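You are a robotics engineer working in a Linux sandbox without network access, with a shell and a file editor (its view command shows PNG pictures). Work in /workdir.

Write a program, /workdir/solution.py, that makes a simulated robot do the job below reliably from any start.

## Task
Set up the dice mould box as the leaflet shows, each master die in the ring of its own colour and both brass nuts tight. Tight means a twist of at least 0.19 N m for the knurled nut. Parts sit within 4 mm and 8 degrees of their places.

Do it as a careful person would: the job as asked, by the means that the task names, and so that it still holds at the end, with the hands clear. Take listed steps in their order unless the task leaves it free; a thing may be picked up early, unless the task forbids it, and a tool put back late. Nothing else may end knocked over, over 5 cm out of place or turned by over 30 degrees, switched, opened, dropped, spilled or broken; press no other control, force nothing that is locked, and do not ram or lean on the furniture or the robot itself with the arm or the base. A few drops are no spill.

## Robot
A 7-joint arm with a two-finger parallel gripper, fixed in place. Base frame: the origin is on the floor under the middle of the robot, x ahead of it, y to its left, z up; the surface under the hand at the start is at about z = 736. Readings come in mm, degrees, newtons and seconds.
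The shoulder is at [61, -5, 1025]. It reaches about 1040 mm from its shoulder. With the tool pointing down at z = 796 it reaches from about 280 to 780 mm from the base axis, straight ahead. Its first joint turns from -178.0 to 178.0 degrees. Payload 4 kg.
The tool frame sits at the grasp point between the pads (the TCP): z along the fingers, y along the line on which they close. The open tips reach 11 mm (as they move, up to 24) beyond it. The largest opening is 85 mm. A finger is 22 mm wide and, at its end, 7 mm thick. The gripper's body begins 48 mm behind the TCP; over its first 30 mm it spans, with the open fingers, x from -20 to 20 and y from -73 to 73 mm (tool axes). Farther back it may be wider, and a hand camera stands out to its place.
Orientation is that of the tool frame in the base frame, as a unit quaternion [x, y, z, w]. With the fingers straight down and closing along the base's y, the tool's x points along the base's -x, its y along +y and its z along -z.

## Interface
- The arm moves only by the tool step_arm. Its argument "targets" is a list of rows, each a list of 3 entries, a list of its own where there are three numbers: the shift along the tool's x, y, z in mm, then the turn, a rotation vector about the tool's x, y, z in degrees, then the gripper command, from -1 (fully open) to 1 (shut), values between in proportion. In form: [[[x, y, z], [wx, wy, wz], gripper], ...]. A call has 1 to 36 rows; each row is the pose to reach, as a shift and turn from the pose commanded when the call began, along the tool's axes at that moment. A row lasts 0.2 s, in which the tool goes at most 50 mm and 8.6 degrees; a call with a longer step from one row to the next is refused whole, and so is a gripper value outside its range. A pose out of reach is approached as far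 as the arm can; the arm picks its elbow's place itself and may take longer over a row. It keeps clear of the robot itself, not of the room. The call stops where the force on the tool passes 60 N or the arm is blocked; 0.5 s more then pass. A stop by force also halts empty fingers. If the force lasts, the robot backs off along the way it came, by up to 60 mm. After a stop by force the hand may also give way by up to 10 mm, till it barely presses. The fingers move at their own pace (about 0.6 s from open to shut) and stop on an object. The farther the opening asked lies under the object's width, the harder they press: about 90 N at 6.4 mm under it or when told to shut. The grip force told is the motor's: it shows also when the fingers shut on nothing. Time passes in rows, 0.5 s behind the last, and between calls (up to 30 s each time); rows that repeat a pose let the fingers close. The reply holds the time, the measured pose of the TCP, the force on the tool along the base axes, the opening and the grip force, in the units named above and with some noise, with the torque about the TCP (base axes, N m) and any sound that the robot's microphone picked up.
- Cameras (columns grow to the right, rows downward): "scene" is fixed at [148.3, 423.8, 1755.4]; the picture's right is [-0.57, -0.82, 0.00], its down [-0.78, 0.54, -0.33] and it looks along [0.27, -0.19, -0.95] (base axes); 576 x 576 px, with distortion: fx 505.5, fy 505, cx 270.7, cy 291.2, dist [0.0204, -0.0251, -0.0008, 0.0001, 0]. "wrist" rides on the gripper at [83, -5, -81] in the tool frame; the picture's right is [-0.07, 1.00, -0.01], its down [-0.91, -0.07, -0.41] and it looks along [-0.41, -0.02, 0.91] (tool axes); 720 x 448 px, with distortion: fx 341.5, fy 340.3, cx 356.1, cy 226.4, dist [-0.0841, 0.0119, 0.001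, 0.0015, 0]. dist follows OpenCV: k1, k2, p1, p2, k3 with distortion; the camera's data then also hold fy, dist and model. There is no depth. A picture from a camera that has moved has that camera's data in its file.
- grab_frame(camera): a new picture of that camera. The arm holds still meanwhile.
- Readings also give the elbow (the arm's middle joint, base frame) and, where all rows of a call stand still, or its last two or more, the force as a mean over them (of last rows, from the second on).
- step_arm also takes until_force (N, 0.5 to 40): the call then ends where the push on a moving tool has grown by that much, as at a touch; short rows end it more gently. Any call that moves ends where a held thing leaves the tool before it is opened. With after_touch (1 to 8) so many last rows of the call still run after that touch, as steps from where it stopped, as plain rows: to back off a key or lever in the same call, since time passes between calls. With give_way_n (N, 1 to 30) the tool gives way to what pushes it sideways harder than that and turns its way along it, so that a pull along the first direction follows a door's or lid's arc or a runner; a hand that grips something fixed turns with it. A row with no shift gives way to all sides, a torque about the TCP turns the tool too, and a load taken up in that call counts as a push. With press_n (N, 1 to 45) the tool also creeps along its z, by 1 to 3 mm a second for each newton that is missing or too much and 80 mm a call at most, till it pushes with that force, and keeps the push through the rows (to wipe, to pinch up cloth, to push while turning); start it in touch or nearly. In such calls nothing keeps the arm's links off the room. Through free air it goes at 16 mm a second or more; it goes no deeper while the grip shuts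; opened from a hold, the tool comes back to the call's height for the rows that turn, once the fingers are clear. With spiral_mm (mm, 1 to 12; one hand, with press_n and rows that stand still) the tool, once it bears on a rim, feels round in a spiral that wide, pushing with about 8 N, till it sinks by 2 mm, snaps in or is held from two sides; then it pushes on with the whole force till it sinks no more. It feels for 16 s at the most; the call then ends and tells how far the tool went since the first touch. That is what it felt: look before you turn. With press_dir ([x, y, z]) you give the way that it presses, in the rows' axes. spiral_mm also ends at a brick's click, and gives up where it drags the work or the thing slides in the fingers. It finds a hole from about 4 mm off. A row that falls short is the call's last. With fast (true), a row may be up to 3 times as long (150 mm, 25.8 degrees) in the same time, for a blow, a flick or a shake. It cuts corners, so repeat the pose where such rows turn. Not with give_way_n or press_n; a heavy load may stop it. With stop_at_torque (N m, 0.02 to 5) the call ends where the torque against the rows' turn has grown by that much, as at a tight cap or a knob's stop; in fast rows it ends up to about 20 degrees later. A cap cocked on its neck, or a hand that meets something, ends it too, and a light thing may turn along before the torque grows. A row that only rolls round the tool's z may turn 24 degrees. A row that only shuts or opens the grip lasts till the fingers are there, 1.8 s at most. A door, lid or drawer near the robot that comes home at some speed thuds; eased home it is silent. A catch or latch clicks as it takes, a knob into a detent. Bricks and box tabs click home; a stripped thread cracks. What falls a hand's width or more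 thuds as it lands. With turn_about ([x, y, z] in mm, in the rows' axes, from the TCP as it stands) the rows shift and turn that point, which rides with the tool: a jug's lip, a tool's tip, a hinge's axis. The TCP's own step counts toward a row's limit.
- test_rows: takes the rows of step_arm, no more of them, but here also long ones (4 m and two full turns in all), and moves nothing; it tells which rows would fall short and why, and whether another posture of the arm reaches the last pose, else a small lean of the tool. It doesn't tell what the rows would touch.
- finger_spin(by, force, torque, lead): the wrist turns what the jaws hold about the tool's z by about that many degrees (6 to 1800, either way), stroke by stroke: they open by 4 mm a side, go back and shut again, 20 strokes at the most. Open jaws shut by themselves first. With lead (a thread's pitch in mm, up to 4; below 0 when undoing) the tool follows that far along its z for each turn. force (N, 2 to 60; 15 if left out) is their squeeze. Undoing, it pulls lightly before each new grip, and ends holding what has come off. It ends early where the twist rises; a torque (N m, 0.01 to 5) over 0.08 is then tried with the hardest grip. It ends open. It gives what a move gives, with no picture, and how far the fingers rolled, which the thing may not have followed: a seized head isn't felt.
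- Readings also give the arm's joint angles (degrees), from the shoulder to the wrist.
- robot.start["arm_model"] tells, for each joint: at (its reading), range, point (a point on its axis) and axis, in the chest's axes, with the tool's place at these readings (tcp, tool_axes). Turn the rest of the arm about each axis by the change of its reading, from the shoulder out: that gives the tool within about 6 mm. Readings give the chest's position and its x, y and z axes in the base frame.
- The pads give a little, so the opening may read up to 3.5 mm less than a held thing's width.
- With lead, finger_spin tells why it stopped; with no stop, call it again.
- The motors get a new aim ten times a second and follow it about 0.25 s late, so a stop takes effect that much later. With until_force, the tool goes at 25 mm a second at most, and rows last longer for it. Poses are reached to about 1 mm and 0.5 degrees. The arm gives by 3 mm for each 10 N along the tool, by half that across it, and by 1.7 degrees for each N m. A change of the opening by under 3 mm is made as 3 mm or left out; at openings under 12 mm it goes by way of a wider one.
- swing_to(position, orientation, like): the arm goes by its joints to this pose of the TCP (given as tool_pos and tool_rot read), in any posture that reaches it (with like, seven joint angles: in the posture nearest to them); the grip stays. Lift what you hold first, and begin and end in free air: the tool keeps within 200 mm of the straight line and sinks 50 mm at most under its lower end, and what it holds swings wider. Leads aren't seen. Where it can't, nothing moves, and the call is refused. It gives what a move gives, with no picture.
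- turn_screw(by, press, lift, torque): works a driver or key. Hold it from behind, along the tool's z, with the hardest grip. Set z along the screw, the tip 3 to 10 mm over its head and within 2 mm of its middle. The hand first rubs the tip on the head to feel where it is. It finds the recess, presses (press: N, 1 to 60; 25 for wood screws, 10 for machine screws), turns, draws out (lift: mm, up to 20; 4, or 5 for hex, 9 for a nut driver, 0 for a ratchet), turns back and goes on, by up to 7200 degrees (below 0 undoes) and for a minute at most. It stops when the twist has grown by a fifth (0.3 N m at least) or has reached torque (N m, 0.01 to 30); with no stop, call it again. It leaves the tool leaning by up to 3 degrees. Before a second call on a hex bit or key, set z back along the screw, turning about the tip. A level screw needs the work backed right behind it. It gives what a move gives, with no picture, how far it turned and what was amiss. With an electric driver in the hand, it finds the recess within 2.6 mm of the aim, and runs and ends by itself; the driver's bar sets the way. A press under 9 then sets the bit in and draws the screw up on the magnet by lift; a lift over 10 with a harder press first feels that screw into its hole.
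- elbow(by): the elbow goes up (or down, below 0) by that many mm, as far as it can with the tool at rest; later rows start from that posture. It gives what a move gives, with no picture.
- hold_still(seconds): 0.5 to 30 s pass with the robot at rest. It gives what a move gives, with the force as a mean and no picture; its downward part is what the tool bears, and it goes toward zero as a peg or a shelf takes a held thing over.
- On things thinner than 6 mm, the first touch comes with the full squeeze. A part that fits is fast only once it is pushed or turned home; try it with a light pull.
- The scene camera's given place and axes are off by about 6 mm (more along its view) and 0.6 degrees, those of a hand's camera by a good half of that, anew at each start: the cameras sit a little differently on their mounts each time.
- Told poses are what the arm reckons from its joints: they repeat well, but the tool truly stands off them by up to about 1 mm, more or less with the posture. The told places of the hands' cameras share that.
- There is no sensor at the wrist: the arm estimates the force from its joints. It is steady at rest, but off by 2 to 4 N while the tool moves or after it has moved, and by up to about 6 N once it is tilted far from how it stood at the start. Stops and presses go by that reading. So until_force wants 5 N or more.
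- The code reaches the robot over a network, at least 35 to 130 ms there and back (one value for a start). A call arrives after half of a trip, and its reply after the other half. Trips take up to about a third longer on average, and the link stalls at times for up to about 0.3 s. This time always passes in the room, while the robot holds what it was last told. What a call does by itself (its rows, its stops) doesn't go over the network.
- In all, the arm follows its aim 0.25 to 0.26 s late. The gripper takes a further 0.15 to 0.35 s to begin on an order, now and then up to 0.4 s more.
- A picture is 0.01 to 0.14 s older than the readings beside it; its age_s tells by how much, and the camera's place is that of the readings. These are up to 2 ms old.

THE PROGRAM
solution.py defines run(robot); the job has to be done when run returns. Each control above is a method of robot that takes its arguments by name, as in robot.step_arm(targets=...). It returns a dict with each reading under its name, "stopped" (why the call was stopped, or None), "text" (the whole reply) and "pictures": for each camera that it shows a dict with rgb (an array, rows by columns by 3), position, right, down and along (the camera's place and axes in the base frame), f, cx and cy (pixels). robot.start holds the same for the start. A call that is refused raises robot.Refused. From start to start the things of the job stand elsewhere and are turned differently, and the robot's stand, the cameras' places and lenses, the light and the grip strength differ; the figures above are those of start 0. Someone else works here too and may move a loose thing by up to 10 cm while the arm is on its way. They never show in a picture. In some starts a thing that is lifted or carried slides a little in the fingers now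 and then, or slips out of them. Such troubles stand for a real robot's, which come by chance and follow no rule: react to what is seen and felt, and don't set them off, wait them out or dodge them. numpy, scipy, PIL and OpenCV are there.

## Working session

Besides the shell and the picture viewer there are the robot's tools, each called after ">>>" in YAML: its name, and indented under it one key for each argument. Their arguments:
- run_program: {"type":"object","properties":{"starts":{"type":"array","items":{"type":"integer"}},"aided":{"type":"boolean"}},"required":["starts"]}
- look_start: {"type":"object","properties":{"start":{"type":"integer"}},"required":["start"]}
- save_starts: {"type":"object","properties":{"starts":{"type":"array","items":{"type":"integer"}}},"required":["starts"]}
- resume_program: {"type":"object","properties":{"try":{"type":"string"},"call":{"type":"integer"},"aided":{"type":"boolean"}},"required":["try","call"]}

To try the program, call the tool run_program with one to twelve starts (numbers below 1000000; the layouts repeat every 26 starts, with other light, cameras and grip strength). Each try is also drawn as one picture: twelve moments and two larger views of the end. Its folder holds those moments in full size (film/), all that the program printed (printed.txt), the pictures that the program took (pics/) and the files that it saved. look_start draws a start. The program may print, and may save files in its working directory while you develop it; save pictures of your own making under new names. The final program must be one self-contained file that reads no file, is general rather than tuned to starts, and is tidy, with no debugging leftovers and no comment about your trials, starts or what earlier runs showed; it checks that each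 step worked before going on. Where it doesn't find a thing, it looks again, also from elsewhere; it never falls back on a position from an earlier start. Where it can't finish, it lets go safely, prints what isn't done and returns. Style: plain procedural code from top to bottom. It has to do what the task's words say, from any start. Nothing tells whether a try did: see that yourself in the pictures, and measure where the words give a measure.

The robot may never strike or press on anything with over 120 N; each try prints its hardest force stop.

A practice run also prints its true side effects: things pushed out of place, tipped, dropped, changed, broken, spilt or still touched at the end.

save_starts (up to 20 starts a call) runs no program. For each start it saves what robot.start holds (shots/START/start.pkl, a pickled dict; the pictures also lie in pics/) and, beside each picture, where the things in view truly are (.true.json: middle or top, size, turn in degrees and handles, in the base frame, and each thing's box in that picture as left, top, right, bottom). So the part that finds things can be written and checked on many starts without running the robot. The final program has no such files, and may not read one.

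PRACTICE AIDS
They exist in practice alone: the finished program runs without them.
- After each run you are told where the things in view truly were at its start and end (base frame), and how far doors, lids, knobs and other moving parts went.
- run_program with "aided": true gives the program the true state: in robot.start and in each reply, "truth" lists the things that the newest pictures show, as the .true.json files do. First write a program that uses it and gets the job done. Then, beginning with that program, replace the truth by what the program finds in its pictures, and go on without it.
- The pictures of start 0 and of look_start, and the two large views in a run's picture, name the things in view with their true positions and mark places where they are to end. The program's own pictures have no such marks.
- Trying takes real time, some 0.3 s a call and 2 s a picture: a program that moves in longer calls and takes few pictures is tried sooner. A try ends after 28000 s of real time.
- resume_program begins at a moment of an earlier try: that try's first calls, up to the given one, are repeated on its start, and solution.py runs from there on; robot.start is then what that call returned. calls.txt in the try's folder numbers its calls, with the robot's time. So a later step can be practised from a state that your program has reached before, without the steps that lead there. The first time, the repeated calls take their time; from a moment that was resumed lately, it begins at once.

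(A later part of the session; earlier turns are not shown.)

```bash
cd /workdir; cat src/f_handle.py; cat dev/dbg.py dev/harness.py dev/inj.py
```

```text
# ---------------------------------------------------------------- taking and fitting parts

def pick_out(robot, kind, views):
    """A loose part of this kind whose pose is known, or None."""
    known = sorted((part for part in kit["loose"] if part["kind"] in lookalikes(kind)), key=lambda part: (part["kind"] != kind, -part["fitness"]))
    for part in strays(views, kind) + known:
        if not part["examined"]:
            examine(robot, part)
        if part["examined"] and part["kind"] == kind:
            return part
    return None


def choose(robot, kind):
    """Find a loose part of this kind, looking first where something went amiss and then over the whole table."""
    views = []
    while kit["doubtful"]:
        set_jaws(robot, 85)
        views.append(look_at(robot, np.r_[kit["doubtful"].pop()[:2], kit["table"]], 380))
    note_parts(views)
    part = pick_out(robot, kind, views) or pick_out(robot, kind, survey(robot))
    if not part:
        raise Setback("it was not found")
    return part


def pose_seen(view, part):
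    """The pose of a part by the last picture before it is taken; None if it has gone."""
    kind, guess = part["kind"], part["pose"]
    if not upright(guess):
        return guess
    if is_round(kind):
        pose, merit = locate([view], kind, guess, 18)
        return pose if merit > CREDIBLE else None
    if kind == "frame":
        pose, share = fit([view], warmth, frame_edges, guess, [3, 3, 0.3, 0, 0, 2, 0], (7, 4, 2))
        say('# frame', pose - guess, share)
        return pose if share > 0.6 else None
    pose, share = fit([view], coolness, lambda view, pose: wall_edges(kind, guess), guess, [1, 1, 0, 0, 0, 0.5, 0])
    say('# wall', pose - guess, share)
    return pose if share > 0.5 else guess


def take(robot, part, grip):
    """Look at the part from close by, grip it and lift it."""
    position, axes = grip["position"], grip["axes"]
    set_jaws(robot, grip["opening"])
    travel(robot, position - 50 * axes[:, 2], axes)
    pose = pose_seen(snapshot(robot), part)
    if pose is None:
        forget(part)
        kit["doubtful"].append(part["pose"][:3])
        raise Setback("it is not where it was seen")
    swivel = turn([0, 0, pose[5] - part["pose"][5]])
    position, axes = pose[:3] + swivel @ (position - part["pose"][:3]), swivel @ axes
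    position[2], part["pose"] = grip["position"][2], pose
    if np.linalg.norm(position - grip["position"]) > 3 and awkwardness(position, axes, grip["opening"], obstacles(part)) > grip["cost"] + 10:
        raise Setback("it has to be taken from another side")
    glide(robot, position - 36 * axes[:, 2], axes)
    glide(robot, position, pace=5, until_force=9)
    if np.linalg.norm(arm["aim"][0] - position) < 2:
        width = set_jaws(robot, grip["width"] - 6)
        if -3.6 < width - grip["width"] < (8 if is_round(part["kind"]) and not upright(pose) else 3) and arm["reading"]["grip_force"] > 15:
            reached, reached_axes = tool_pose()
            origin = (pose[:3] - reached) @ reached_axes
            origin[1] = (pose[:3] - position) @ axes[:, 1]
            arm["held"] = dict(part=part, width=width, axes=axes.T @ axes_of(pose), origin=origin)
    forget(part)
    kit["misses"] = 0 if arm["held"] else kit["misses"] + 1
    if not arm["held"]:
        kit["doubtful"].append(pose[:3])
        raise Setback("the fingers did not get hold of it")
    lift(robot, 20, pace=7)


def tool_for(point, heading, grip):
    """The tool pose that brings the held part to rest on a point."""
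    axes = hand(heading, grip["last_tilt"]) @ grip["hold"] @ arm["held"]["axes"].T
    return point + UP * grip["rise"] - axes @ arm["held"]["origin"], axes


def release(robot, direction):
    """Open the fingers and draw them away."""
    width, arm["held"] = arm["held"]["width"], None
    set_jaws(robot, width + 8)
    glide(robot, arm["aim"][0] + 55 * direction, pace=20)


def set_down(robot, position, axes):
    """Lower the held part till it rests on the mat, at about this tool pose, and leave it there."""
    travel(robot, position + UP * 20, axes)
    if arm["held"]["part"]["kind"] in WALLS: snapshot(robot)  #DBG
    lower(robot, position[2] - 4, force=5, pace=2)
    part, pose = arm["held"]["part"], held_pose()
    release(robot, -axes[:, 2])
    kit["tallest"] = body(part["kind"], pose)[:, 2].max()
    kit["loose"].append(dict(part, pose=pose, fitness=9, examined=False))


def drag(robot, part):
    """Shift a part that the fingers cannot get round into the open with their shut tips."""
    position, axes, shift = plan_dragging(part)
    say('# NOTE drag', shift)
    set_jaws(robot, 0)
    travel(robot, position + UP * 30, axes)
    forget(part)
    kit["doubtful"].append(middle_of(part) + shift / 2)
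    kit["misses"] = 0
    if is_round(part["kind"]):
        lower(robot, position[2] - 8, force=5, pace=2)
        glide(robot, arm["aim"][0] + shift, pace=2, press_n=6, press_dir=(-UP @ axes).tolist())
    else:
        lower(robot, position[2], force=5, pace=2)
        glide(robot, arm["aim"][0] + shift, pace=3, until_force=12)
    lift(robot, 40)


def rearrange(robot, part):
    grip = kit["misses"] < 3 and plan_rearranging(part)
    if grip:
        take(robot, part, grip)
        set_down(robot, *tool_for(grip["point"], grip["heading"], grip))
    else:
        drag(robot, part)


def check_hold(view):
    """See how the frame or a die hangs in the fingers. A die, which the jaws centre, also shows how far the camera sits to the side."""
    kind, guess = arm["held"]["part"]["kind"], held_pose()
    position, axes = tool_pose()
    if kind == "frame":
        pose, share = max((fit([view], warmth, frame_edges, guess, [3, 3, 4, 3, 4, 1, 0], reaches)
                           for reaches in ((5, 3, 2), (16, 12, 8, 5, 3, 2))), key=lambda result: result[1])
        say('# hold', pose - guess, share)
        if share < 0.5:
            raise Setback("it has slid in the fingers")
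        arm["held"].update(origin=(pose[:3] - position) @ axes, axes=axes.T @ axes_of(pose))
    elif kind in DICE:
        pose, share = fit([view], lambda view: contrast(view, kind, guess, False),
                          lambda view, pose: round_edges(view, pose, kind), guess, [3, 3, 0, 0, 0, 0, 0], (8, 4, 2))
        ahead, aside, _ = (pose - guess)[:3] @ axes
        say('# hold', (pose - guess)[:3] @ axes, round(share, 2))
        if share > 0.7 and abs(aside) < 2:
            arm["mount_error"][0] -= aside / (1.2 + len(kit["fitted"]))
            arm["held"]["origin"][0] += ahead * (abs(ahead) > 1.8)


def lead_in(robot, home, depth, entry):
    """Lower the held part toward the tool position at which it is home, till it is in its seat by more than entry.

    Where it meets the rim, it is lifted and tried a little to the side, along a widening spiral.
    """
    rim, deepest, best, index = home[2] + depth, np.inf, 0, 0
    for trial in range(1, 40):
        height = lower(robot, rim + 3, force=7, pace=4)
        if height < rim + 5:
            height = lower(robot, home[2] - 4, force=7, pace=1.2)
        say('# short', round(height - home[2], 1), trial, (tool_pose()[0] - home) @ tool_pose()[1])
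        if height < rim - entry:
            return
        rim = max(rim, height) if height < home[2] + depth + 8 else rim
        deepest, best = (height, index) if height < deepest or index == best else (deepest, best)
        index = best if deepest < rim - entry else trial
        lift(robot, max(rim - height, 0) + 4, pace=4)
        glide(robot, np.r_[home[:2], arm["aim"][0][2]] + 0.5 * np.sqrt(index) * along(137.5 * index))
    raise Setback("it did not go into its seat")


def in_place(robot, view, part):
    """Whether a fitted round part stands in its place, by this picture or by one more; if not, it counts as lost."""
    pose = on_plate(part["place"])
    say('# stands %.2f' % match_silhouette([view], part["kind"], [pose], 3)[1])
    if match_silhouette([view], part["kind"], [pose], 3)[1] > 0.35 or \
            match_silhouette([look_at(robot, pose[:3], 260, 50)], part["kind"], [pose], 3)[1] > 0.35:
        return True
    kit["fitted"] = [other for other in kit["fitted"] if other is not part]
    kit["doubtful"].append(pose[:3])
    return False


def press_wall(robot, kind, place):
    """Press a wall home with the shut finger tips and check by touch how high it stands."""
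    pose = on_plate(place)
    top = placed(pose, UP * WALL_HEIGHT / 2) + UP * tip_reach(0)
    set_jaws(robot, 0)
    glide(robot, top + UP * 30, hand(heading_of(arm["aim"][1])))
    lower(robot, top[2] + 9, force=7, pace=5)
    proud = lower(robot, top[2] - 8, force=12, pace=1.5) - top[2]
    say('# NOTE proud', round(proud, 1))
    lift(robot, 40)
    if proud > 2:
        kit["loose"].append(dict(kind=kind, pose=np.r_[pose[:3] + UP * proud, pose[3:]], fitness=9, examined=True))
    if not -3 < proud <= 2:
        kit["doubtful"].append(pose[:3])
        raise Setback("it does not stand in its groove")


def line_up(robot, seat, side, grip, hover):
    """Bring the held part above its seat and aim it by a picture; returns the tool position at which it is home."""
    for _ in range(3):
        home, axes = tool_for(on_plate(seat)[:3], kit["plate"][5] + side, grip)
        travel(robot, home + UP * 85, axes)
        lower(robot, home[2] + hover, force=9, pace=5)
        view = snapshot(robot)
        check_hold(view)
        if track_plate(view, kit["plate"]):
            home, axes = tool_for(on_plate(seat)[:3], kit["plate"][5] + side, grip)
            glide(robot, np.r_[home[:2], arm["aim"][0][2]], axes)
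            return home
        find_plate_again(robot)
    raise Setback("the plate could not be made out")


def is_fitted(place):
    return any(part["place"] == place for part in kit["fitted"])


def fit_part(robot, kind, place):
    """One attempt to bring a part of this kind to its place, [x, y, z, yaw]; False if it was only made ready for that."""
    if is_fitted(place):
        return True
    part, shape, scale = choose(robot, kind), shape_of(kind), kit["scale"]
    seat = np.add(place, [0, 0, np.vstack(pieces(kind))[:, 2].min(), 0])
    ways, sides, tilts = (crosswise(part), range(0, 360, 15), [0]) if is_round(kind) else (by_faces(part), (0, 180), range(0, 46, 5))
    if kind == "nut":
        sides = azimuth(place) + np.array([0, -45, 45])
    goals = [(on_plate(seat)[:3] + UP * SHORTFALL, on_plate(seat)[5] + side) for side in sides]
    grip = upright(part["pose"]) and plan(part, ways, tilts, PAD_HEIGHTS[shape] * scale, goals)
    if not grip:
        rearrange(robot, part)
        return False
    take(robot, part, grip)
    depth = SEAT_DEPTHS[shape] * scale
    home = line_up(robot, seat, grip["heading"] - kit["plate"][5], grip, 16 + (WALL_HEIGHT * scale if kind == "short wall" else depth))
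    lead_in(robot, home, depth, 3.0 if kind in WALLS else depth - SHORTFALL * scale)
    release(robot, UP)
    if kind in WALLS:
        press_wall(robot, kind, place)
    kit["fitted"].append(dict(kind=kind, place=place))
    view = snapshot(robot)
    track_plate(view, kit["plate"])
    if is_round(kind) and not in_place(robot, view, kit["fitted"][-1]):
        raise Setback("it does not stand in its place")
    return True


def review(robot):
    """Look whether all dice and cones still stand in their places, unless nothing has gone amiss since the last look."""
    if kit["reviewed"]:
        return
    set_jaws(robot, 85)
    view = look_at(robot, kit["plate"][:3], 260)
    if not track_plate(view, kit["plate"]):
        find_plate_again(robot)
    for part in kit["fitted"]:
        if is_round(part["kind"]):
            in_place(robot, view, part)
    kit["reviewed"] = True


def let_go(robot):
    """Free the hand after a setback: a held part is put down on a clear patch of the mat."""
    if not arm["held"]:
        set_jaws(robot, max(arm["opening"], arm["reading"]["gripper_width"] + 4))
    lift(robot, 20, pace=7)
    if arm["held"]:
        part, pose, (position, axes), points = arm["held"]["part"], held_pose(), tool_pose(), obstacles()
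        offset = position - np.r_[pose[:2], body(part["kind"], pose)[:, 2].min()]
        choices = []
        for spot, side in product(free_spots(part), range(-120, 121, 30)):
            swivel = turn([0, 0, bearing(spot) + side - heading_of(axes)])
            choices.append((spot + swivel @ offset, swivel @ axes))
        set_down(robot, *min(choices, key=lambda choice: awkwardness(*choice, arm["held"]["width"] + 8, points)))


def persist(robot, name, action, *arguments):
    """Repeat an action till it tells of success, freeing the hand after each setback; False if it never does."""
    if not (action is fit_part and is_fitted(arguments[1]) or action is review): say('## ', name, arm['reading']['clock'])  #DBG
    for _ in range(ATTEMPTS):
        try:
            if arm["held"]:
                let_go(robot)
            if action(robot, *arguments) is not False:
                return True
        except (Setback, robot.Refused) as setback:
            print(f"{name}: {setback}")
            say('# SETBACK', name, setback)
            kit["reviewed"] = False
            with suppress(Setback, robot.Refused):
                let_go(robot)
    return False


# ---- development wrapper: logs calls and pictures
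import pickle,time,traceback
np.set_printoptions(precision=2,suppress=True,linewidth=170)
LOG=[];OUT=[]
def say(*a): OUT.append(' '.join(str(x) for x in a))
def ht(R): return np.degrees([np.arctan2(R[0,1],-R[1,1]),np.arctan2(R[2,0],-R[2,2]),R[2,1]])
class Spy:
    def __init__(s,r): s.r=r;s.start=r.start;s.Refused=r.Refused;s.n=0
    def __getattr__(s,name):
        def call(**k):
            r=globals().get('inject',lambda *a:0)(s,name,k) or getattr(s.r,name)(**k);s.n+=1
            st='/'.join(f.name for f in traceback.extract_stack()[:-1] if f.name in globals() and f.name not in('run','main','step','swing','snapshot','job','persist','fit_part','glide','travel'))
            if name=='grab_frame':
                import copy
                LOG.append((st,r,arm['reading'],copy.deepcopy({a:b for a,b in arm.items() if a!='reading'}),copy.deepcopy(kit),s.n));say(s.n,'PIC',len(LOG)-1,st)
            elif 'tool_pos' in r:
                R=Rotation.from_quat(r['tool_rot']).as_matrix()
                extra=[l for l in r['text'].split('\n') if l.split(':')[0] not in ('clock','tool_pos','tool_rot','force','torque','gripper_width','grip_force','joint angles','elbow','chest position','chest axes','truth','mean force') and not l.startswith('joints allow')]
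                say(s.n,name[:5],st,{a:b for a,b in k.items() if a not in('targets','position','orientation','like')} or '','t',r['clock'],'p',*r['tool_pos'],'h',*ht(R).round(1),'F',*r['force'],'T',*r['torque'],'w',r['gripper_width'],r['grip_force'],*extra)
            return r
        return call
job=run
def run(robot):
    t=time.time()
    try: job(Spy(robot))
    finally:
        pickle.dump(LOG,open('log.pkl','wb'));open('trace.txt','w').write('\n'.join(OUT)+'\n');print('real',round(time.time()-t))
SEED=1;WHEN=(0.5,6);CHANCE={'long wall':.5,'short wall':.5,'frame':.8,'nut':.5,'die':.5,'cone':.5}
ATTEMPTS=10
_persist=persist
FAILED=[]
def persist(robot,name,action,*a):
    if action is fit_part and a[1] in FAILED: return True
    if len(FAILED)>1 or FAILED and action is work_nut: return False
    ok=_persist(robot,name,action,*a)
    if not ok and action is fit_part: FAILED.append(a[1]);say('# NOTE GAVE UP',name);_print('GAVE UP',name);return True
    return ok
_print=print
def print(*a):
    if ': ' not in str(a[0]): _print(*a)


# ---- development: emulated slips
INJ=dict(held=None,due=None,rng=None,n={})
def inject(s,name,k):
    r=s.r;h=arm.get('held')
    if not h or name not in('step_arm','swing_to'): return None
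    if INJ['rng'] is None: INJ['rng']=np.random.default_rng(SEED+int(abs(kit['plate'][0])))
    rng=INJ['rng'];clock=arm['reading']['clock']
    if h is not INJ['held']:
        key=len(kit['fitted']);INJ['held']=h;INJ['due']=None
        if not INJ['n'].get(key) and rng.random()<CHANCE.get(shape_of(h['part']['kind']),0): INJ['due']=clock+rng.uniform(*WHEN);INJ['n'][key]=1
    if INJ['due'] is None: return None
    g=float(np.clip(1-arm['opening']/42.5,-1,1));o=float(np.clip(1-(h['width']+9)/42.5,-1,1));p0,R0=tool_pose()
    if name=='step_arm':
        rows=k['targets'];T=max(.2*len(rows),np.linalg.norm(rows[-1][0])/25 if 'until_force' in k else 0)+.6
        if clock+T<INJ['due']: return None
        i=int(np.clip((INJ['due']-clock)/T,0,.99)*len(rows));rows=(rows+[rows[-1]]*3)[:i+3]
        r.step_arm(**dict(k,targets=[[a,b,o if j>=i else c] for j,(a,b,c) in enumerate(rows)]));s.n+=1
    else:
        p1=np.array(k['position']);R1=Rotation.from_quat(k['orientation']).as_matrix()
        h0,h1=wrap(ht(R0)[0]-bearing(p0)),wrap(ht(R1)[0]-bearing(p1));T=1.2+max(np.linalg.norm(p1-p0)/200,abs(h1-h0)/60)
        if clock+T<INJ['due']: return None
        f=np.clip((INJ['due']-clock)/T,0,1);v=(p1-p0)*min(.05,(1-f)/4);p=p0+(p1-p0)*f-v*2
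        R=hand(bearing(p)+h0+f*(h1-h0),ht(R0)[1]+f*(ht(R1)[1]-ht(R0)[1]));j=posture(p,R,2)
        if j is None: return None
        r.swing_to(position=p.tolist(),orientation=Rotation.from_matrix(R).as_quat().tolist(),like=j.tolist())
        r.step_arm(targets=[[(v*j@R).tolist(),[0,0,0],o] for j in (1,2,3,4)]);s.n+=2
    say('# NOTE injected drop of',h['part']['kind'],'in',name)
    return r.step_arm(targets=[[[0,0,0],[0,0,0],g]])
```

```bash
cd /workdir; cat src/d_find.py
```

```text
# ---------------------------------------------------------------- finding things

def look_round(robot, shift):
    """Pictures of the whole work area, along a near and a far arc."""
    views = []
    for side, reach, pitch in ((-36, 440, -8), (0, 440, -8), (36, 440, -8), (42, 720, 14), (14, 720, 14), (-14, 720, 14), (-42, 720, 14)):
        heading = bearing(kit["middle"]) + side + shift
        target = np.r_[(arm["shoulder"] + along(heading) * (reach + shift))[:2], kit["table"]]
        travel(robot, *viewpoint(target, 1.25 * arm["focal"], heading, pitch))
        views.append(snapshot(robot))
    return views


def look_at(robot, point, distance, side=0):
    """A picture of this point from as straight above as the arm allows."""
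    for pitch in (0, 10, -10, 20, -20, 30, -30, 40):
        tool = viewpoint(point, distance * arm["focal"] / 350, bearing(point) + side, pitch)
        if posture(*tool) is not None:
            travel(robot, *tool)
            return snapshot(robot)
    raise Setback("it is out of the camera's reach")


def learn_light(views):
    """Balance the colours on the whitest things in view and note the mat's colour."""
    colours = np.concatenate([view["rgb"][::3, ::3].reshape(-1, 3) for view in views])
    white = np.median(colours[colours.min(axis=1) >= np.quantile(colours.min(axis=1), 0.98)], axis=0)
    for values in [arm["balance"], colours] + [view["rgb"] for view in views]:
        values *= white.mean() / white
    hue, saturation, value = cv2.cvtColor(colours[None], cv2.COLOR_RGB2HSV)[0].T
    mat = (hue > 95) & (hue < 205) & (saturation > 0.12)
    kit.update(mat_hue=np.median(hue[mat]), mat_value=np.median(value[mat]), mat_rgb=np.median(colours[mat], axis=0),
               mat_tint=max(np.median(1 - colours[mat, 2] / colours[mat, 1]), 0.1))


def spot_parts(view, colours, ground, grain):
    """The round parts of these colours that stand out from the ground in a picture; lines under grain pixels are ignored."""
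    eye, scale = camera_pose(view)[0], kit["scale"]
    clear = cv2.erode(view["open"], np.ones((5, 5), np.uint8), borderValue=0)
    parts = []
    for colour in colours:
        mask = (part_colour(view, colour) * view["open"] > 0.5).astype(np.uint8)
        mask = cv2.morphologyEx(mask, cv2.MORPH_OPEN, np.ones((grain, grain), np.uint8))
        mask = cv2.morphologyEx(mask, cv2.MORPH_CLOSE, np.ones((2 * grain - 1, 2 * grain - 1), np.uint8))
        for contour in cv2.findContours(mask, cv2.RETR_EXTERNAL, cv2.CHAIN_APPROX_NONE)[0]:
            if len(contour) < 10 or not clear[contour[:, 0, 1], contour[:, 0, 0]].all():
                continue
            blob = cv2.fillConvexPoly(np.zeros_like(mask), cv2.convexHull(contour), 1)
            points = unproject(view, np.argwhere(blob)[:, ::-1], kit["table"] + HEIGHTS[colour] * scale * 0.45)
            middle = points.mean(axis=0)
            sight = (middle - eye) / np.linalg.norm(middle - eye)
            _, width, length = 4 * np.sqrt(abs(np.linalg.eigvalsh(np.cov(np.cross(points, sight).T)))) / scale
            kind = LOOKALIKES[int(width > 24.5)] if colour in LOOKALIKES else colour
            usual = WIDTHS[shape_of(kind)]
            border = cv2.dilate(blob, np.ones((13, 13), np.uint8)) > cv2.dilate(blob, np.ones((5, 5), np.uint8))
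            apart = ground[border].mean()
            if 0.65 * usual < width < 1.35 * usual and length < usual + HEIGHTS[kind] and apart > 0.55 and \
                    200 < np.linalg.norm((middle - arm["shoulder"])[:2]) < 1000:
                parts.append(dict(kind=kind, pose=pose_from(np.r_[middle[:2], kit["table"]], np.eye(3)), examined=False,
                                  fitness=apart - abs(width / usual - 1) - sight[2]))
    return parts


def middle_of(part):
    points = body(part["kind"], part["pose"])
    return (points.min(axis=0) + points.max(axis=0)) / 2


def distinct(parts, known):
    """The best sightings among these parts that are apart from each other and from the known ones."""
    kept = []
    for part in sorted(parts, key=lambda part: -part["fitness"]):
        if all(np.linalg.norm((part["pose"][:3] - middle_of(other))[:2]) > 18 for other in known + kept if other["kind"] != "frame"):
            kept.append(part)
    return kept


def note_parts(views):
    """Add the round parts that these pictures show on the mat and that are not known yet."""
    kit["loose"] += distinct([part for view in views for part in spot_parts(view, DICE + ("cone",), mat_colour(view), 3)], kit["loose"])


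def spot_flat(view, kind):
    """The largest patch of a wall's or the frame's colour in a picture, as a list of at most one part."""
    mask = (flat_colour(view, kind) * cv2.erode(view["open"], np.ones((5, 5), np.uint8)) > 0.5).astype(np.uint8)
    _, labels, stats, _ = cv2.connectedComponentsWithStats(mask)
    areas = np.r_[40, stats[1:, cv2.CC_STAT_AREA]]
    if areas.argmax() == 0:
        return []
    middle = unproject(view, np.argwhere(labels == areas.argmax())[:, ::-1], kit["table"] + 30).mean(axis=0)
    return [dict(kind=kind, pose=pose_from(middle, LEVEL), examined=False, fitness=areas.max())]


def strays(views, kind):
    """If a part is missing, the things that look like it, also on or beside the plate, the rack, the frame or other parts."""
    loose, fitted = ([part for part in kit[state] if part["kind"] in lookalikes(kind)] for state in ("loose", "fitted"))
    if len(loose + fitted) >= sum(COUNTS[shape_of(other)] for other in lookalikes(kind)):
        return []
    things = [placed(pose, box_corners((*-half, (kit["table"] - pose[2]) / pose[6]), (*half, 0))) for pose, half, _ in slabs()]
    things += [body(part["kind"], part["pose"]) for part in kit["loose"]]
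    parts = []
    for view in (without_like(view, kind) for view in views):
        ground = np.maximum(mat_colour(view), 1 - 0.7 * masked(view, things)["open"])
        parts += spot_parts(view, [kind], ground, 6) if is_round(kind) else spot_flat(view, kind)
    return distinct(parts, loose)[:4]


def note_mat(views):
    """Note the places that are well inside the mat and within easy reach, how far they are from its edge, and those that are off it."""
    grid, mat = top_view(views, mat_colour, np.r_[kit["middle"][:2], kit["table"]], 700, 10)
    mat = cv2.morphologyEx((mat > 0).astype(np.uint8), cv2.MORPH_CLOSE, np.ones((7, 7), np.uint8))
    inside = grid[cv2.erode(mat, np.ones((13, 13), np.uint8)) > 0]
    outline = cv2.convexHull(inside[:, :2].astype(np.float32))
    reach = np.linalg.norm((inside - arm["shoulder"])[:, :2], axis=1)
    kit.update(mat=inside[(reach > 400) & (reach < 670)], off_mat=grid[mat == 0])
    kit["margins"] = np.array([60 + cv2.pointPolygonTest(outline, (x, y), True) for x, y, _ in kit["mat"].tolist()])


def calibrate(views, rough):
    """Fit the plate and the camera's mount to pictures from several sides; None if they disagree."""
    marks = np.c_[SOCKETS, np.zeros(len(SOCKETS))]
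    seen = [project(view, placed(search([view], ring_colour, ring_pattern, 85, rough[:3], 20, 1, rough[5] + np.arange(-2, 3),
                                        rough[6] + np.arange(-0.06, 0.07, 0.015))[0], marks)) for view in views]

    def misses(values):
        arm["mount_error"] = np.r_[values[5:], 0, 0, 0]
        points = placed(np.r_[values[:3], 0, 0, values[3:5]], marks)
        return np.concatenate([(project(view, points) - pixels).ravel() for view, pixels in zip(views, seen)] + [values[5:] / 3])

    values = least_squares(misses, np.r_[rough[[0, 1, 2, 5, 6]], 0, 0, 0], loss="soft_l1").x
    right, down, sight = arm["camera_axes"].T
    pads = [dict(view, position=arm["camera"], right=right, down=down, along=sight, open=np.ones_like(view["open"]),
                 anchor=np.r_[np.zeros(6), 1]) for view in views]
    pose, share = fit(views + pads, lambda view: -view["rgb"][..., 1] if "anchor" in view else greyness(view),
                      lambda view, pose: pad_edges() if "anchor" in view else plate_edges(view, pose),
                      np.r_[values[:3], 0, 0, values[3:5]], [5, 5, 5, 0.1, 0.1, 2, 0.03], (6, 4, 2.5, 2), True)
    return pose if share > 0.7 else None


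def find_plate(robot, views):
    """Locate the plate, and on it the camera's mount, the kit's scale and the table's height."""
    rough, _ = search(views, plate_colour, plate_pattern, 170, kit["middle"] + UP * PLATE_THICKNESS, 550, 3,
                      range(0, 180, 4), (0.94, 1.0))
    close = [look_at(robot, rough[:3], 290)]
    scales = np.arange(0.85, 1.12, 0.025)
    rough, _ = search(close, plate_colour, plate_pattern, 170, rough[:3], 120, 2.5, rough[5] + np.arange(-30, 31, 2), scales)
    rough, _ = search(close, ring_colour, ring_pattern, 85, rough[:3], 7, 1, rough[5] + np.r_[-3:4, 177:184], scales)
    for side, pitch, distance in ((-140, -10, 190), (-80, -4, 210), (-30, -28, 200), (60, 6, 230), (130, -24, 210)):
        tool = viewpoint(rough[:3], distance * arm["focal"] / 330, bearing(rough) + side, pitch)
        if posture(*tool) is not None:
            travel(robot, raised(*tool, kit["table"] + CLEAR_HEIGHT - 20), tool[1])
            close.append(snapshot(robot))
    pose = calibrate(close, rough) if len(close) > 2 else None
    if pose is None:
        arm["mount_error"] = np.zeros(6)
        raise Setback("the plate was not found")
    kit.update(plate=pose, scale=pose[6], table=pose[2] - PLATE_THICKNESS * pose[6], rings=ring_colours(close, pose))
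    kit["middle"][2] = kit["table"]
    arm["mount_doubt"] = 1.0


def ring_colours(views, pose):
    """The colour of the ring round each socket."""
    rings = np.array([placed(pose, circle_edges(socket, 13.4)[:, :3]) for socket in SOCKETS])
    colours = np.median(np.hstack([sample(view["rgb"], project(view, rings)) for view in views]), axis=1)
    hues = cv2.cvtColor(colours[None], cv2.COLOR_RGB2HSV)[0, :, :1]
    _, order = linear_sum_assignment(wrap(hues - [np.mean(HUES[colour][:2]) for colour in DICE]) ** 2)
    return [DICE[index] for index in order]


def find_walls(robot, views):
    """Locate the rack by the tops of the walls in its slots."""
    scale = kit["scale"]
    rough, _ = search(views, rack_colour, rack_pattern, 170, kit["middle"] + UP * RACK_THICKNESS * scale, 550, 3, range(0, 180, 4), [scale])
    view = look_at(robot, rough[:3], 330)
    tops, _ = search([view], wall_colour, wall_top_pattern, 130, placed(rough, UP * (WALL_HEIGHT - SLOT_DEPTH)), 50, 1.5,
                     rough[5] + np.add.outer(range(0, 360, 90), np.arange(-9, 10, 1.5)).ravel(), [scale])
    tops, _ = search([view], wall_colour, wall_top_pattern, 130, tops[:3], 15, 0.7, tops[5] + np.arange(-1.5, 1.6, 0.3), [scale])
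    tops, share = fit([view], coolness, wall_top_edges, tops, [3, 3, 0.3, 0, 0, 2, 0], (9, 6, 4, 2))
    say('# rack', tops, share)
    if share > 0.5:
        kit["rack"] = np.r_[placed(tops, UP * (SLOT_DEPTH - WALL_HEIGHT)), tops[3:]]
        kit["loose"] += [dict(kind=kind, pose=np.r_[placed(tops, [0, slot, -WALL_HEIGHT / 2]), tops[3:]], fitness=1, examined=True)
                         for kind, slot in SLOTS]


def find_frame(robot, views):
    scale = kit["scale"]
    pose, _ = search(views, frame_colour, frame_pattern, 170, kit["middle"] + UP * FRAME_THICKNESS * scale, 550, 3, range(0, 180, 4), [scale])
    view = look_at(robot, pose[:3], 330)
    pose, _ = search([view], frame_colour, frame_pattern, 160, pose[:3], 130, 3, range(0, 180, 3), [scale])
    pose, _ = search([view], frame_colour, frame_pattern, 160, pose[:3], 8, 1, pose[5] + np.arange(-3, 4), [scale])
    pose, share = fit([view], warmth, frame_edges, pose, [3, 3, 0.3, 0, 0, 2, 0], (6, 3, 2))
    say('# frame', pose, share)
    if share > 0.5:
        kit["loose"].append(dict(kind="frame", pose=pose, fitness=1, examined=True))


def survey(robot):
    """Look over the whole table, from another side each time, for whatever is not known yet; returns the pictures."""
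    views = look_round(robot, (0, 13, -13, 26, -26)[kit["surveys"] % 5])
    kit["surveys"] += 1
    if "plate" not in kit:
        learn_light(views)
        find_plate(robot, views)
        note_mat(views)
        note_parts(views)
        for part in kit["loose"]:
            part["examined"] = part["kind"] not in LOOKALIKES
    else:
        note_parts(views)
    if "rack" not in kit:
        find_walls(robot, views)
    if all(part["kind"] != "frame" for part in kit["loose"] + kit["fitted"]):
        find_frame(robot, views)
    return views


def without_parts(view, parts):
    """The view without these parts and what the hand holds."""
    things = [(part["kind"], pose_of(part)) for part in parts]
    things += [(arm["held"]["part"]["kind"], held_pose())] if arm["held"] else []
    return masked(view, [placed(pose, piece) for kind, pose in things for piece in pieces(kind)])


def without_like(view, kind):
    """The view without the known parts that could be taken for one of this kind."""
    if kind in WALLS:
        return without_parts(view, [part for part in kit["loose"] + kit["fitted"] if part["kind"] in WALLS])
    return without_parts(view, [part for part in kit["fitted"] if part["kind"] in lookalikes(kind)])


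def track_plate(view, guess):
    """Correct the plate's pose by a picture; False if it is not about where it was expected."""
    pose, share = fit([without_parts(view, kit["fitted"])], greyness, plate_edges, guess, [3, 3, 0.3, 0, 0, 1, 0], (7, 4, 2))
    say('# plate', (pose - guess)[[0, 1, 2, 5]], round(share, 2))
    if share > 0.5:
        kit["plate"][[0, 1, 5]] = pose[[0, 1, 5]]
    return share > 0.5


def find_plate_again(robot):
    """Find the plate after it has been moved, by the frame if that covers it."""
    covered = any(part["kind"] == "frame" for part in kit["fitted"])
    colour, pattern, height = (frame_colour, frame_pattern, FRAME_HEIGHT) if covered else (plate_colour, plate_pattern, 0)
    pose = on_plate([0, 0, height, 0])
    for side in (0, 60, -60):
        view = look_at(robot, pose[:3], 400, side)
        views = [without_parts(view, [])]
        pose, _ = search(views, colour, pattern, 160, pose[:3], 140, 2.5, kit["plate"][5] + np.arange(-60, 61, 3), [kit["scale"]])
        pose, _ = search(views, colour, pattern, 160, pose[:3], 8, 1, pose[5] + np.arange(-3, 4), [kit["scale"]])
        if track_plate(view, np.r_[pose[:2], kit["plate"][2:5], pose[5:]]):
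            return
    raise Setback("the plate was not found again")


def slabs():
    """The flat things on the table, as the pose of the top face, its half sizes and those of its window."""
    found = [(kit["plate"], PLATE, (0, 0))] + ([(kit["rack"], RACK, (0, 0))] if "rack" in kit else [])
    found += [(part["pose"], FRAME, WINDOW) for part in kit["loose"] if part["kind"] == "frame"]
    return found + [(on_plate(part["place"]), FRAME, WINDOW) for part in kit["fitted"] if part["kind"] == "frame"]


def floor_at(point):
    """The height of the flat surface under a point."""
    heights = [kit["table"]]
    for pose, outer, inner in slabs():
        x, y, _ = (point[:3] - pose[:3]) @ axes_of(pose) / pose[6]
        heights += [pose[2]] if within(x, y, outer) > within(x, y, inner) else []
    return max(heights)


def bore_seen(view, pose):
    """Whether a nut in this pose shows its dark bore: 1 if so, -1 if not, 0 if it is seen from the side."""
    sight = camera_pose(view)[0] - pose[:3]
    facing = sight @ axes_of(pose)[:, 2] / np.linalg.norm(sight)
    rings = [placed(pose, circle_edges((0, 0), radius, HEIGHTS["nut"] * (facing > 0))[:, :3]) for radius in (1.5, 6)]
    bore, face = sample(hsv(view)[2], project(view, np.array(rings))).mean(axis=1)
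    return abs(facing) * (1 - 2 * ramp(bore / (face + 1), 0.6, 0.9))


def match_silhouette(views, kind, poses, radius):
    """Of these poses, each slid by up to radius, the one whose silhouette agrees best, and that agreement."""
    cell, rim = 0.7, 70
    centre = body(kind, poses[0]).mean(axis=0)
    plans = [top_view([view], lambda view: part_colour(view, kind), centre, (int(radius / cell) + rim) * cell, cell) for view in views]
    best = (None, -1.0)
    for pose in poses:
        scores = 0
        for view, (grid, picture) in zip(views, plans):
            eye = camera_pose(view)[0]
            inside = np.zeros((2 * rim + 1, 2 * rim + 1), np.float32)
            for piece, weight in zip(pieces(kind), (1.0, 0.4)):
                rays = placed(pose, piece) - eye
                shadow = eye + rays * (centre[2] - eye[2]) / rays[:, 2:] - centre
                cv2.fillConvexPoly(inside, cv2.convexHull((shadow[:, :2] / cell + rim).round().astype(np.int32)), weight)
            template = np.where(inside > 0, inside, -cv2.dilate(inside, np.ones((11, 11), np.uint8)))
            scores = scores + cv2.matchTemplate(picture, template / abs(template).sum() / len(views), cv2.TM_CCORR)
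        _, score, _, (column, row) = cv2.minMaxLoc(scores)
        pose = np.r_[pose[:3] + grid[row + rim, column + rim] - centre, pose[3:]]
        score += 0.1 * np.mean([bore_seen(view, pose) for view in views]) if kind == "nut" else 0
        if score > best[1]:
            best = pose, score
    return best


def contrast(view, kind, pose, on_mat):
    """A picture in which this part is light and the mat or the plate dark, whether they are lit or shaded."""
    red, green, blue = cv2.split(view["rgb"])
    if kind == "cone":
        return 0.7 * red - green if on_mat and not upright(pose) else -green
    if kind == "nut" and upright(pose):
        return red - 0.7 * blue
    backdrop = kit["mat_rgb"] if on_mat else np.ones(3)
    tints = (view["rgb"] + 3) / (view["rgb"] + 3).sum(axis=2, keepdims=True)
    inner = placed(pose, pieces(kind)[0] * [0.6, 0.6, 1])
    weights = np.median(sample(tints, project(view, inner)[None])[0], axis=0) - backdrop / backdrop.sum()
    return tints @ (100 * weights / (weights @ weights + 1e-4)).astype(np.float32)


def locate(views, kind, guess, radius):
    """The exact pose of a round part that lies within radius of a guess, and how well the pictures bear it out."""
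    rough, agreement = match_silhouette(views, kind, [guess], radius)
    on_mat = floor_at(rough) == kit["table"]
    leeway = 8 if abs(axes_of(rough)[2, 2]) < 0.95 else 0
    pose, share = max((fit(views, lambda view: contrast(view, kind, rough, on_mat), lambda view, pose: round_edges(view, pose, kind),
                           first, [2, 2, 0.3 + leeway / 8, 0, leeway, leeway, 0], (6, 3, 2))
                       for first in (rough, guess) if np.linalg.norm(first - rough) < 8), key=lambda result: result[1])
    if radius > 2: say('# locate', kind, pose[:6], 'moved', (pose - guess)[:2], 'fit', (pose - rough)[:2], 'agree %.2f share %.2f' % (agreement, share))  #DBG
    return pose, agreement + 0.3 * share


def resting_poses(kind, middle):
    """The poses in which a round part may have come to rest about this point, in groups of like ones."""
    floors = {floor_at(middle + offset) for offset in block((-20, -20, 0), (20, 20, 0), (10, 10, 1))}
    pitches = RESTING_PITCHES[shape_of(kind)] + (() if floors == {kit["table"]} else (30, 70, 110, 135, 160))
    if kit["plate"][2] in floors:
        floors.add(kit["plate"][2] - SEAT_DEPTHS["die"] * kit["scale"])
    groups = {}
    for floor, pitch in product(floors, pitches):
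        for yaw in range(0, 360, 15) if pitch % 180 else [0]:
            attitude = [0, pitch, yaw, kit["scale"]]
            points = body(kind, np.r_[0, 0, 0, attitude])
            low, high = points.min(axis=0), points.max(axis=0)
            groups.setdefault((floor, pitch, yaw // 90), []).append(np.r_[(middle - (low + high) / 2)[:2], floor - low[2], attitude])
    return groups.values()


def settled(kind, pose):
    """The pose set squarely on the surface beneath it, if it is nearly so."""
    axes = axes_of(pose)
    nearest = abs(axes[2]).argmax()
    slant = np.degrees(np.cross(axes[:, nearest] * np.sign(axes[2, nearest]), UP))
    square = pose_from(pose[:3], turn(slant) @ axes)
    gap = body(kind, square)[:, 2].min() - floor_at(pose)
    square[2] -= gap
    return square if np.linalg.norm(slant) < 2 and abs(gap) < 3.5 else pose


def match_face(views, pattern, middle, heights, slopes, cell):
    """The pose near middle, at one of these heights above the table and of these slopes, at which a pattern agrees best."""
    def best(centre, radius, slopes, yaws):
        return max((search(views, lambda view: view["share"], pattern, 145, np.r_[centre[:2], kit["table"] + height * kit["scale"]],
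                           radius, cell, yaws, [kit["scale"]], slope) for height in heights for slope in slopes), key=lambda match: match[1])
    pose, _ = best(middle, 90, [LEVEL], np.arange(0, 180, 1.5 * cell))
    return best(pose, 30, slopes, pose[5] + cell * np.arange(-4, 5))


def match_flat(views, kind, middle):
    """The pose of a wall or of the frame near middle, however it stands, lies or leans; None if it is not there."""
    slopes = [LEVEL] + [turn(along(side) * angle) for angle in (14, 30, 50) for side in range(0, 360, 45 if angle < 20 else 30)]
    views = [dict(view, share=flat_colour(view, kind)) for view in views]
    if kind == "frame":
        rough, agreement = match_face(views, frame_pattern, middle, range(8, 96, 12), slopes, 4)
        pose, share = fit(views, warmth, frame_edges, rough, [8, 8, 8, 8, 8, 4, 0], (16, 12, 8, 5, 3, 2))
    else:
        matches = []
        for attitude, lifts, leans, cell in ((LEVEL, range(0, 25, 4), [LEVEL], 2), (turn([0, 90, 0]), [0], [LEVEL], 2),
                                             (turn([90, 0, 0]), range(0, 73, 12), slopes, 4)):
            half = abs(attitude @ WALLS[kind])
            face, agreement = match_face(views, face_pattern(half[:2]), middle, 2 * half[2] + np.array(lifts), leans, cell)
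            matches.append((pose_from(placed(face, -UP * half[2]), axes_of(face) @ attitude), agreement))
        say('# faces', np.array([match[1] for match in matches]))
        rough, agreement = max(matches, key=lambda match: match[1])
        leeway = 0 if abs(axes_of(rough)[2, 1]) < 0.1 else 8
        pose, share = fit(views, coolness, lambda view, pose: wall_edges(kind, rough), rough, [8, 8, 8, leeway, 8, 4, 0], (12, 8, 5, 3, 2))
    say('# flat', kind, pose[:6], 'agree %.2f share %.2f' % (agreement, share))
    return settled(kind, pose) if agreement > 0.35 and share > 0.4 and agreement + share > 0.95 else None


def forget(part):
    kit["loose"] = [other for other in kit["loose"] if other is not part]


def match_round(views, kinds, middle):
    """Which of these kinds of round part lies near middle, and its pose, or None for that. Unlikely poses need more proof."""
    matches = [(kind, *match_silhouette(views, kind, poses, 22)) for kind in kinds for poses in resting_poses(kind, middle)]
    best = (kinds[0], None, CREDIBLE)
    for kind, rough, _ in sorted(matches, key=lambda match: -match[2])[:10]:
        pose, merit = locate(views, kind, rough, 2)
        merit -= 0.03 * (rough[4] not in RESTING_PITCHES[shape_of(kind)]) + 0.06 * (kind == "cone" and rough[4] > 120)
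        if merit > best[2]:
            best = kind, pose, merit
    say('# examine', *best)
    return best[:2]


def examine(robot, part):
    """Find out from several sides what a part is and how it stands or lies; forget it if it is not there."""
    forget(part)
    kind, middle = part["kind"], middle_of(part)
    set_jaws(robot, 85)
    views = []
    for side, pitch in ((-130, -25), (0, 0), (130, -25), (50, 25), (-50, 25), (25, 35), (-25, 35), (0, 15), (0, -25), (-110, 20), (110, 20)):
        position, axes = viewpoint(middle, 260 if is_round(kind) else 330, bearing(middle) + side, pitch)
        position = raised(position, axes, clear_level() - 10)
        if len(views) < 3 and posture(position, axes) is not None:
            travel(robot, position, axes)
            views.append(without_like(snapshot(robot), kind))
    if views:
        kind, pose = match_round(views, lookalikes(kind), middle) if is_round(kind) else (kind, match_flat(views, kind, middle))
        if pose is not None:
            part.update(kind=kind, pose=pose, examined=True)
            kit["loose"].append(part)
```

```bash
cd /workdir; grep -n '^def ' src/c_camera.py; ls; ls runs 2>/dev/null | tail -20; cat dev/res.py dev/off.py dev/ed.py
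```

```text
5:def snapshot(robot):
14:def masked(view, clouds):
22:def camera_pose(view):
27:def project(view, points):
38:def unproject(view, pixels, height):
47:def sample(image, pixels):
52:def viewpoint(target, distance, heading, pitch):
61:def ramp(value, low, high):
65:def hsv(view):
71:def hue_within(view, low, high, blur=3):
75:def greyness(view):
79:def coolness(view):
83:def warmth(view):
87:def plate_colour(view):
92:def mat_colour(view):
98:def tinge(rgb):
102:def cone_colour(view):
114:def bright_colour(view, kind):
125:def part_colour(view, kind):
131:def ring_colour(view):
135:def frame_colour(view):
139:def wall_colour(view):
145:def flat_colour(view, kind):
149:def rack_colour(view):
157:def top_view(views, colour, centre, half, cell, slope=LEVEL):
169:def search(views, colour, pattern, size, centre, radius, cell, yaws, scales, slope=LEVEL):
185:def within(x, y, half):
189:def plate_pattern(x, y):
194:def ring_pattern(x, y):
199:def frame_pattern(x, y):
203:def rack_pattern(x, y):
207:def wall_top_pattern(x, y):
211:def face_pattern(half):
216:def hollow(edges):
220:def slab_outline(view, pose, edges, thickness):
227:def plate_edges(view, pose):
232:def frame_edges(view, pose):
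238:def wall_edges(kind, pose):
247:def wall_top_edges(view, pose):
251:def pad_edges():
257:def hull_edges(view, pose, cloud, count=60):
269:def round_edges(view, pose, kind):
282:def find_edges(view, image, pose, edges, reach):
305:def fit(views, shade, edges_of, guess, spread, reaches=(5, 3, 2), calibrate=False):
__pycache__
dev
m1.png
m2.png
m3.png
pics
runs
shots
solution.py
src
src_bak1
src_bak2
src_bak3
src_old
start0
026_start104
027_start104
028_start200
028_start201
028_start202
028_start203
028_start204
028_start205
028_start206
028_start207
029_start202
032_start204
033_start103
033_start109
033_start201
033_start204
033_start205
034_start109
034_start204
034_start205
# usage: res.py run pic file  -> solution.py with the state of that picture embedded; call restore(robot) first
import sys,pickle,base64,subprocess
L=pickle.load(open(f'/workdir/runs/{sys.argv[1]}/log.pkl','rb'));e=L[int(sys.argv[2])]
blob=base64.b64encode(pickle.dumps((e[3],e[4]))).decode()
open('/workdir/dev/_res.py','w').write(open(sys.argv[3]).read()+(open('/workdir/dev/inj.py').read()+sys.argv[4]+'\n' if sys.argv[4] else '')+f'''

def restore(robot):
    import pickle,base64
    a,k=pickle.loads(base64.b64decode({blob!r}));arm.update(a);kit.update(k)
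    arm['reading']=robot.hold_still(seconds=0.5)
    kit.setdefault('misses',0);kit.setdefault('margins',250)
    if 'tallest' not in kit:
        g=block((-400,-1000,kit['table']),(1100,1000,kit['table']),(10,10,1));kit.update(reviewed=True,tallest=0.,off_mat=g[cKDTree(kit['mat']).query(g)[0]>70])
        for p in kit['loose']:
            if p['kind'] in WALLS: p['pose'][2]+=28*kit['scale']
''')
subprocess.run(['sh','/workdir/dev/mk.sh','dev/_res.py']);print('resume at call',e[5])
# offline helpers: loads the sources, replays logged pictures
import glob,pickle,sys,json,time
sys.path.insert(0,'/workdir/dev')
from mont import mont
for f in sorted(glob.glob('/workdir/src/[a-y]_*.py')): exec(compile(open(f).read(),f,'exec'))
np.set_printoptions(precision=2,suppress=True,linewidth=170)
class Fake:
    def __init__(s,r): s.r=r
    def grab_frame(s,camera): return s.r
def load(run): return pickle.load(open(f'/workdir/runs/{run}/log.pkl','rb'))
def mk(entry):
    arm['reading']=entry[2];return snapshot(Fake(entry[1]))
def begin(n): kit.clear();learn_arm(pickle.load(open(f'/workdir/shots/{n}/start.pkl','rb')))
def truth(n): return json.load(open(f'/workdir/shots/{n}/pics/000_scene.true.json'))['things']
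def bgr(v): return np.clip(v['rgb'][...,::-1],0,255).astype(np.uint8).copy()
def grey(a): return cv2.cvtColor(np.clip(a*255,0,255).astype(np.uint8),cv2.COLOR_GRAY2BGR)
def dots(im,uv,c=(0,255,255),r=0):
    for p in np.reshape(uv,(-1,2)): cv2.circle(im,tuple(np.round(p).astype(int).tolist()),r,c,-1)
    return im
def crop(v,P,pad=14,size=300,img=None):
    uv=project(v,P);a=np.clip(uv.min(0)-pad,0,[700,430]).astype(int);b=np.clip(uv.max(0)+pad,a+10,[720,448]).astype(int)
    z=size/max(b-a)
    im=cv2.resize((bgr(v) if img is None else img)[a[1]:b[1],a[0]:b[0]],None,fx=z,fy=z,interpolation=cv2.INTER_CUBIC)
    return dots(im,(uv-a+.5)*z-.5,(255,255,255),1 if z>2 else 0)
QUIET=[False]
def say(*a):
    if not QUIET[0]: print(*a)
def ht(R): return np.degrees([np.arctan2(R[0,1],-R[1,1]),np.arctan2(R[2,0],-R[2,2]),R[2,1]])
def at(e):
    arm.clear();kit.clear();import copy;arm.update(copy.deepcopy(e[3]));kit.update(copy.deepcopy(e[4]));return mk(e)
def rep(f,a,b):
    p='/workdir/src/'+f;s=open(p).read()
    assert s.count(a)==1,(s.count(a),a)
    open(p,'w').write(s.replace(a,b))
def fun(f,name,text):
    """replace a top-level function (empty text removes it)"""
    import re
    p='/workdir/src/'+f;s=open(p).read();i=s.index('\ndef '+name+'(')+1
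    m=re.search(r'\n\n\n(?=\S)',s[i:]);j=i+m.end() if m else len(s)
    open(p,'w').write(s[:i]+(text.strip('\n')+('\n\n\n' if m else '\n') if text else '')+s[j:] if m or text else s[:i].rstrip('\n')+'\n')
```

```bash
cd /workdir; grep -l finger_spin -r src* dev 2>/dev/null; ls runs; grep -l finger_spin runs/*/calls.txt; cat dev/tr.sh dev/tw.sh dev/gen.sh; df -h . | tail -1
```

```text
dev/x2.py
003_start3
004_start0
005_start0
006_start0
007_start1
007_start2
008_start0
009_start0
010_start0
011_start0
012_start0
013_start0
014_start0
016_start0
016_start3
016_start6
017_start3
018_start3
019_start3
020_start101
020_start102
020_start103
020_start104
020_start105
020_start106
020_start108
020_start109
022_start101
022_start102
022_start103
022_start104
022_start106
022_start108
022_start109
022_start110
022_start111
022_start112
023_start103
023_start106
023_start108
023_start112
025_start101
025_start103
025_start106
025_start108
025_start109
026_start104
027_start104
028_start200
028_start201
028_start202
028_start203
028_start204
028_start205
028_start206
028_start207
029_start202
032_start204
033_start103
033_start109
033_start201
033_start204
033_start205
034_start109
034_start204
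034_start205
runs/009_start0/calls.txt
runs/010_start0/calls.txt
runs/011_start0/calls.txt
runs/012_start0/calls.txt
runs/013_start0/calls.txt
runs/014_start0/calls.txt
# tr.sh run from to : compact trace
awk -v a=$2 -v b=$3 '$1+0>0{n=$1} n>=a&&n<=b' /workdir/runs/$1/trace.txt | sed -E 's/step_ //; s/work_nut\///; s/\/roll//; s/; the commanded.*//; s/stopped in row/STOP/; s/: the force on the tool changed by as much as was asked//; s/ t [0-9.]+ p / p /; s/stop_at_torque/sat/;s/until_force/uf/' | cut -c1-${4:-150}
# tw.sh run pattern nth : notes from the nth match of pattern on
awk -v p="$2" -v k=${3:-1} '$0~p{c++} c>=k{ if($1+0>0) n=$1; if($1~/^#/&&$2!="faces"&&$2!="plate"&&$2!="short"&&!($2=="plan"&&$0~/inf/)) print n,$0; else if($0~/thud|sound/) print substr($0,1,60), substr($0,length($0)-60)}' /workdir/runs/$1/trace.txt | sed -E 's/([0-9])\.[0-9]+( |\])/\1\2/g; s/  +/ /g; s/ agree.*//' | cut -c1-130 | head -${4:-40}
# gen.sh run pic : resume the whole job from that picture
cd /workdir; python3 - <<'PY'
s=open('src/z_run.py').read()
i=s.index('    learn_arm(robot.start)');j=s.index('    to_do = steps()')
open('dev/_gen.py','w').write(s[:i]+'    restore(robot)\n'+s[j:])
PY
python3 dev/res.py $1 $2 dev/_gen.py "$3"
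/dev/vda        252G   12G   70G  15% /
```

```bash
cd /workdir; grep -h '^@' runs/032_start204/trace.txt | cut -c1-170 | tail -12; for r in runs/028_start20*; do echo $r; grep -E 'twists|NOTE turned' $r/trace.txt | cut -c1-150; done
```

```text
runs/028_start200
runs/028_start201
# twists [-0.03, 0.11, 0.1, -0.04]
# twists [0.02, -0.04, -0.04, -0.05]
# twists [0.13, -0.11, -0.04, 0.17]
# twists [-0.07, 0.24, 0.18, 0.07, 0.04]
# twists [0.0, 0.08, 0.11, 0.15]
# twists OK [0.28, 0.19, 0.31, 0.3, 0.24, 0.31, 0.3, 0.33]
# NOTE turned 2592.222217927042 53.135865511745266
# twists [0.13, 0.29, 0.1, 0.15, 0.23, 0.31, 0.2, 0.12, 0.19, 0.39, 0.31, 0.46, 0.24, 0.05, 0.03]
# twists [-0.05, -0.1, 0.07, -0.15]
# twists [-0.08, 0.11, 0.06, 0.16]
# twists [0.03, -0.02, 0.06, -0.04]
# twists [-0.04, 0.0, 0.1, 0.2]
# twists OK [0.1, 0.51, 0.72]
# NOTE turned 2382.4221968805373 53.93127422436261
# twists OK [0.4, 0.51, 0.27, 0.39, 0.61, 0.72]
# NOTE turned 2646.4857120258835 53.48523710419971
runs/028_start202
runs/028_start203
runs/028_start204
# twists [0.17, 0.23, 0.22, 0.21, 0.22, 0.12, 0.08, -0.02]
# twists [-0.08, -0.01, 0.02, 0.0]
# twists [0.04, 0.05, 0.17, 0.18, 0.05, 0.09]
# twists OK [0.17, 0.1, 0.25, 0.31, 0.22, 0.27, 0.23, 0.15, 0.34, 0.23]
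# NOTE turned 1946.802752809056 60.076156956938796
# twists [0.04, 0.0, -0.01, -0.17]
# twists [0.09, 0.05, 0.06, -0.02]
# twists [0.04, 0.08, 0.2, 0.04]
# twists [0.17, 0.26, 0.18, 0.24, 0.19, 0.12, 0.04]
# twists OK [0.86]
# NOTE turned 1792.8034546136405 59.53946681980031
# twists OK [0.08, -0.02, 0.15, 0.37, 0.49, 0.56]
# NOTE turned 2202.0020153268442 61.14953723121576
runs/028_start205
runs/028_start206
runs/028_start207
```

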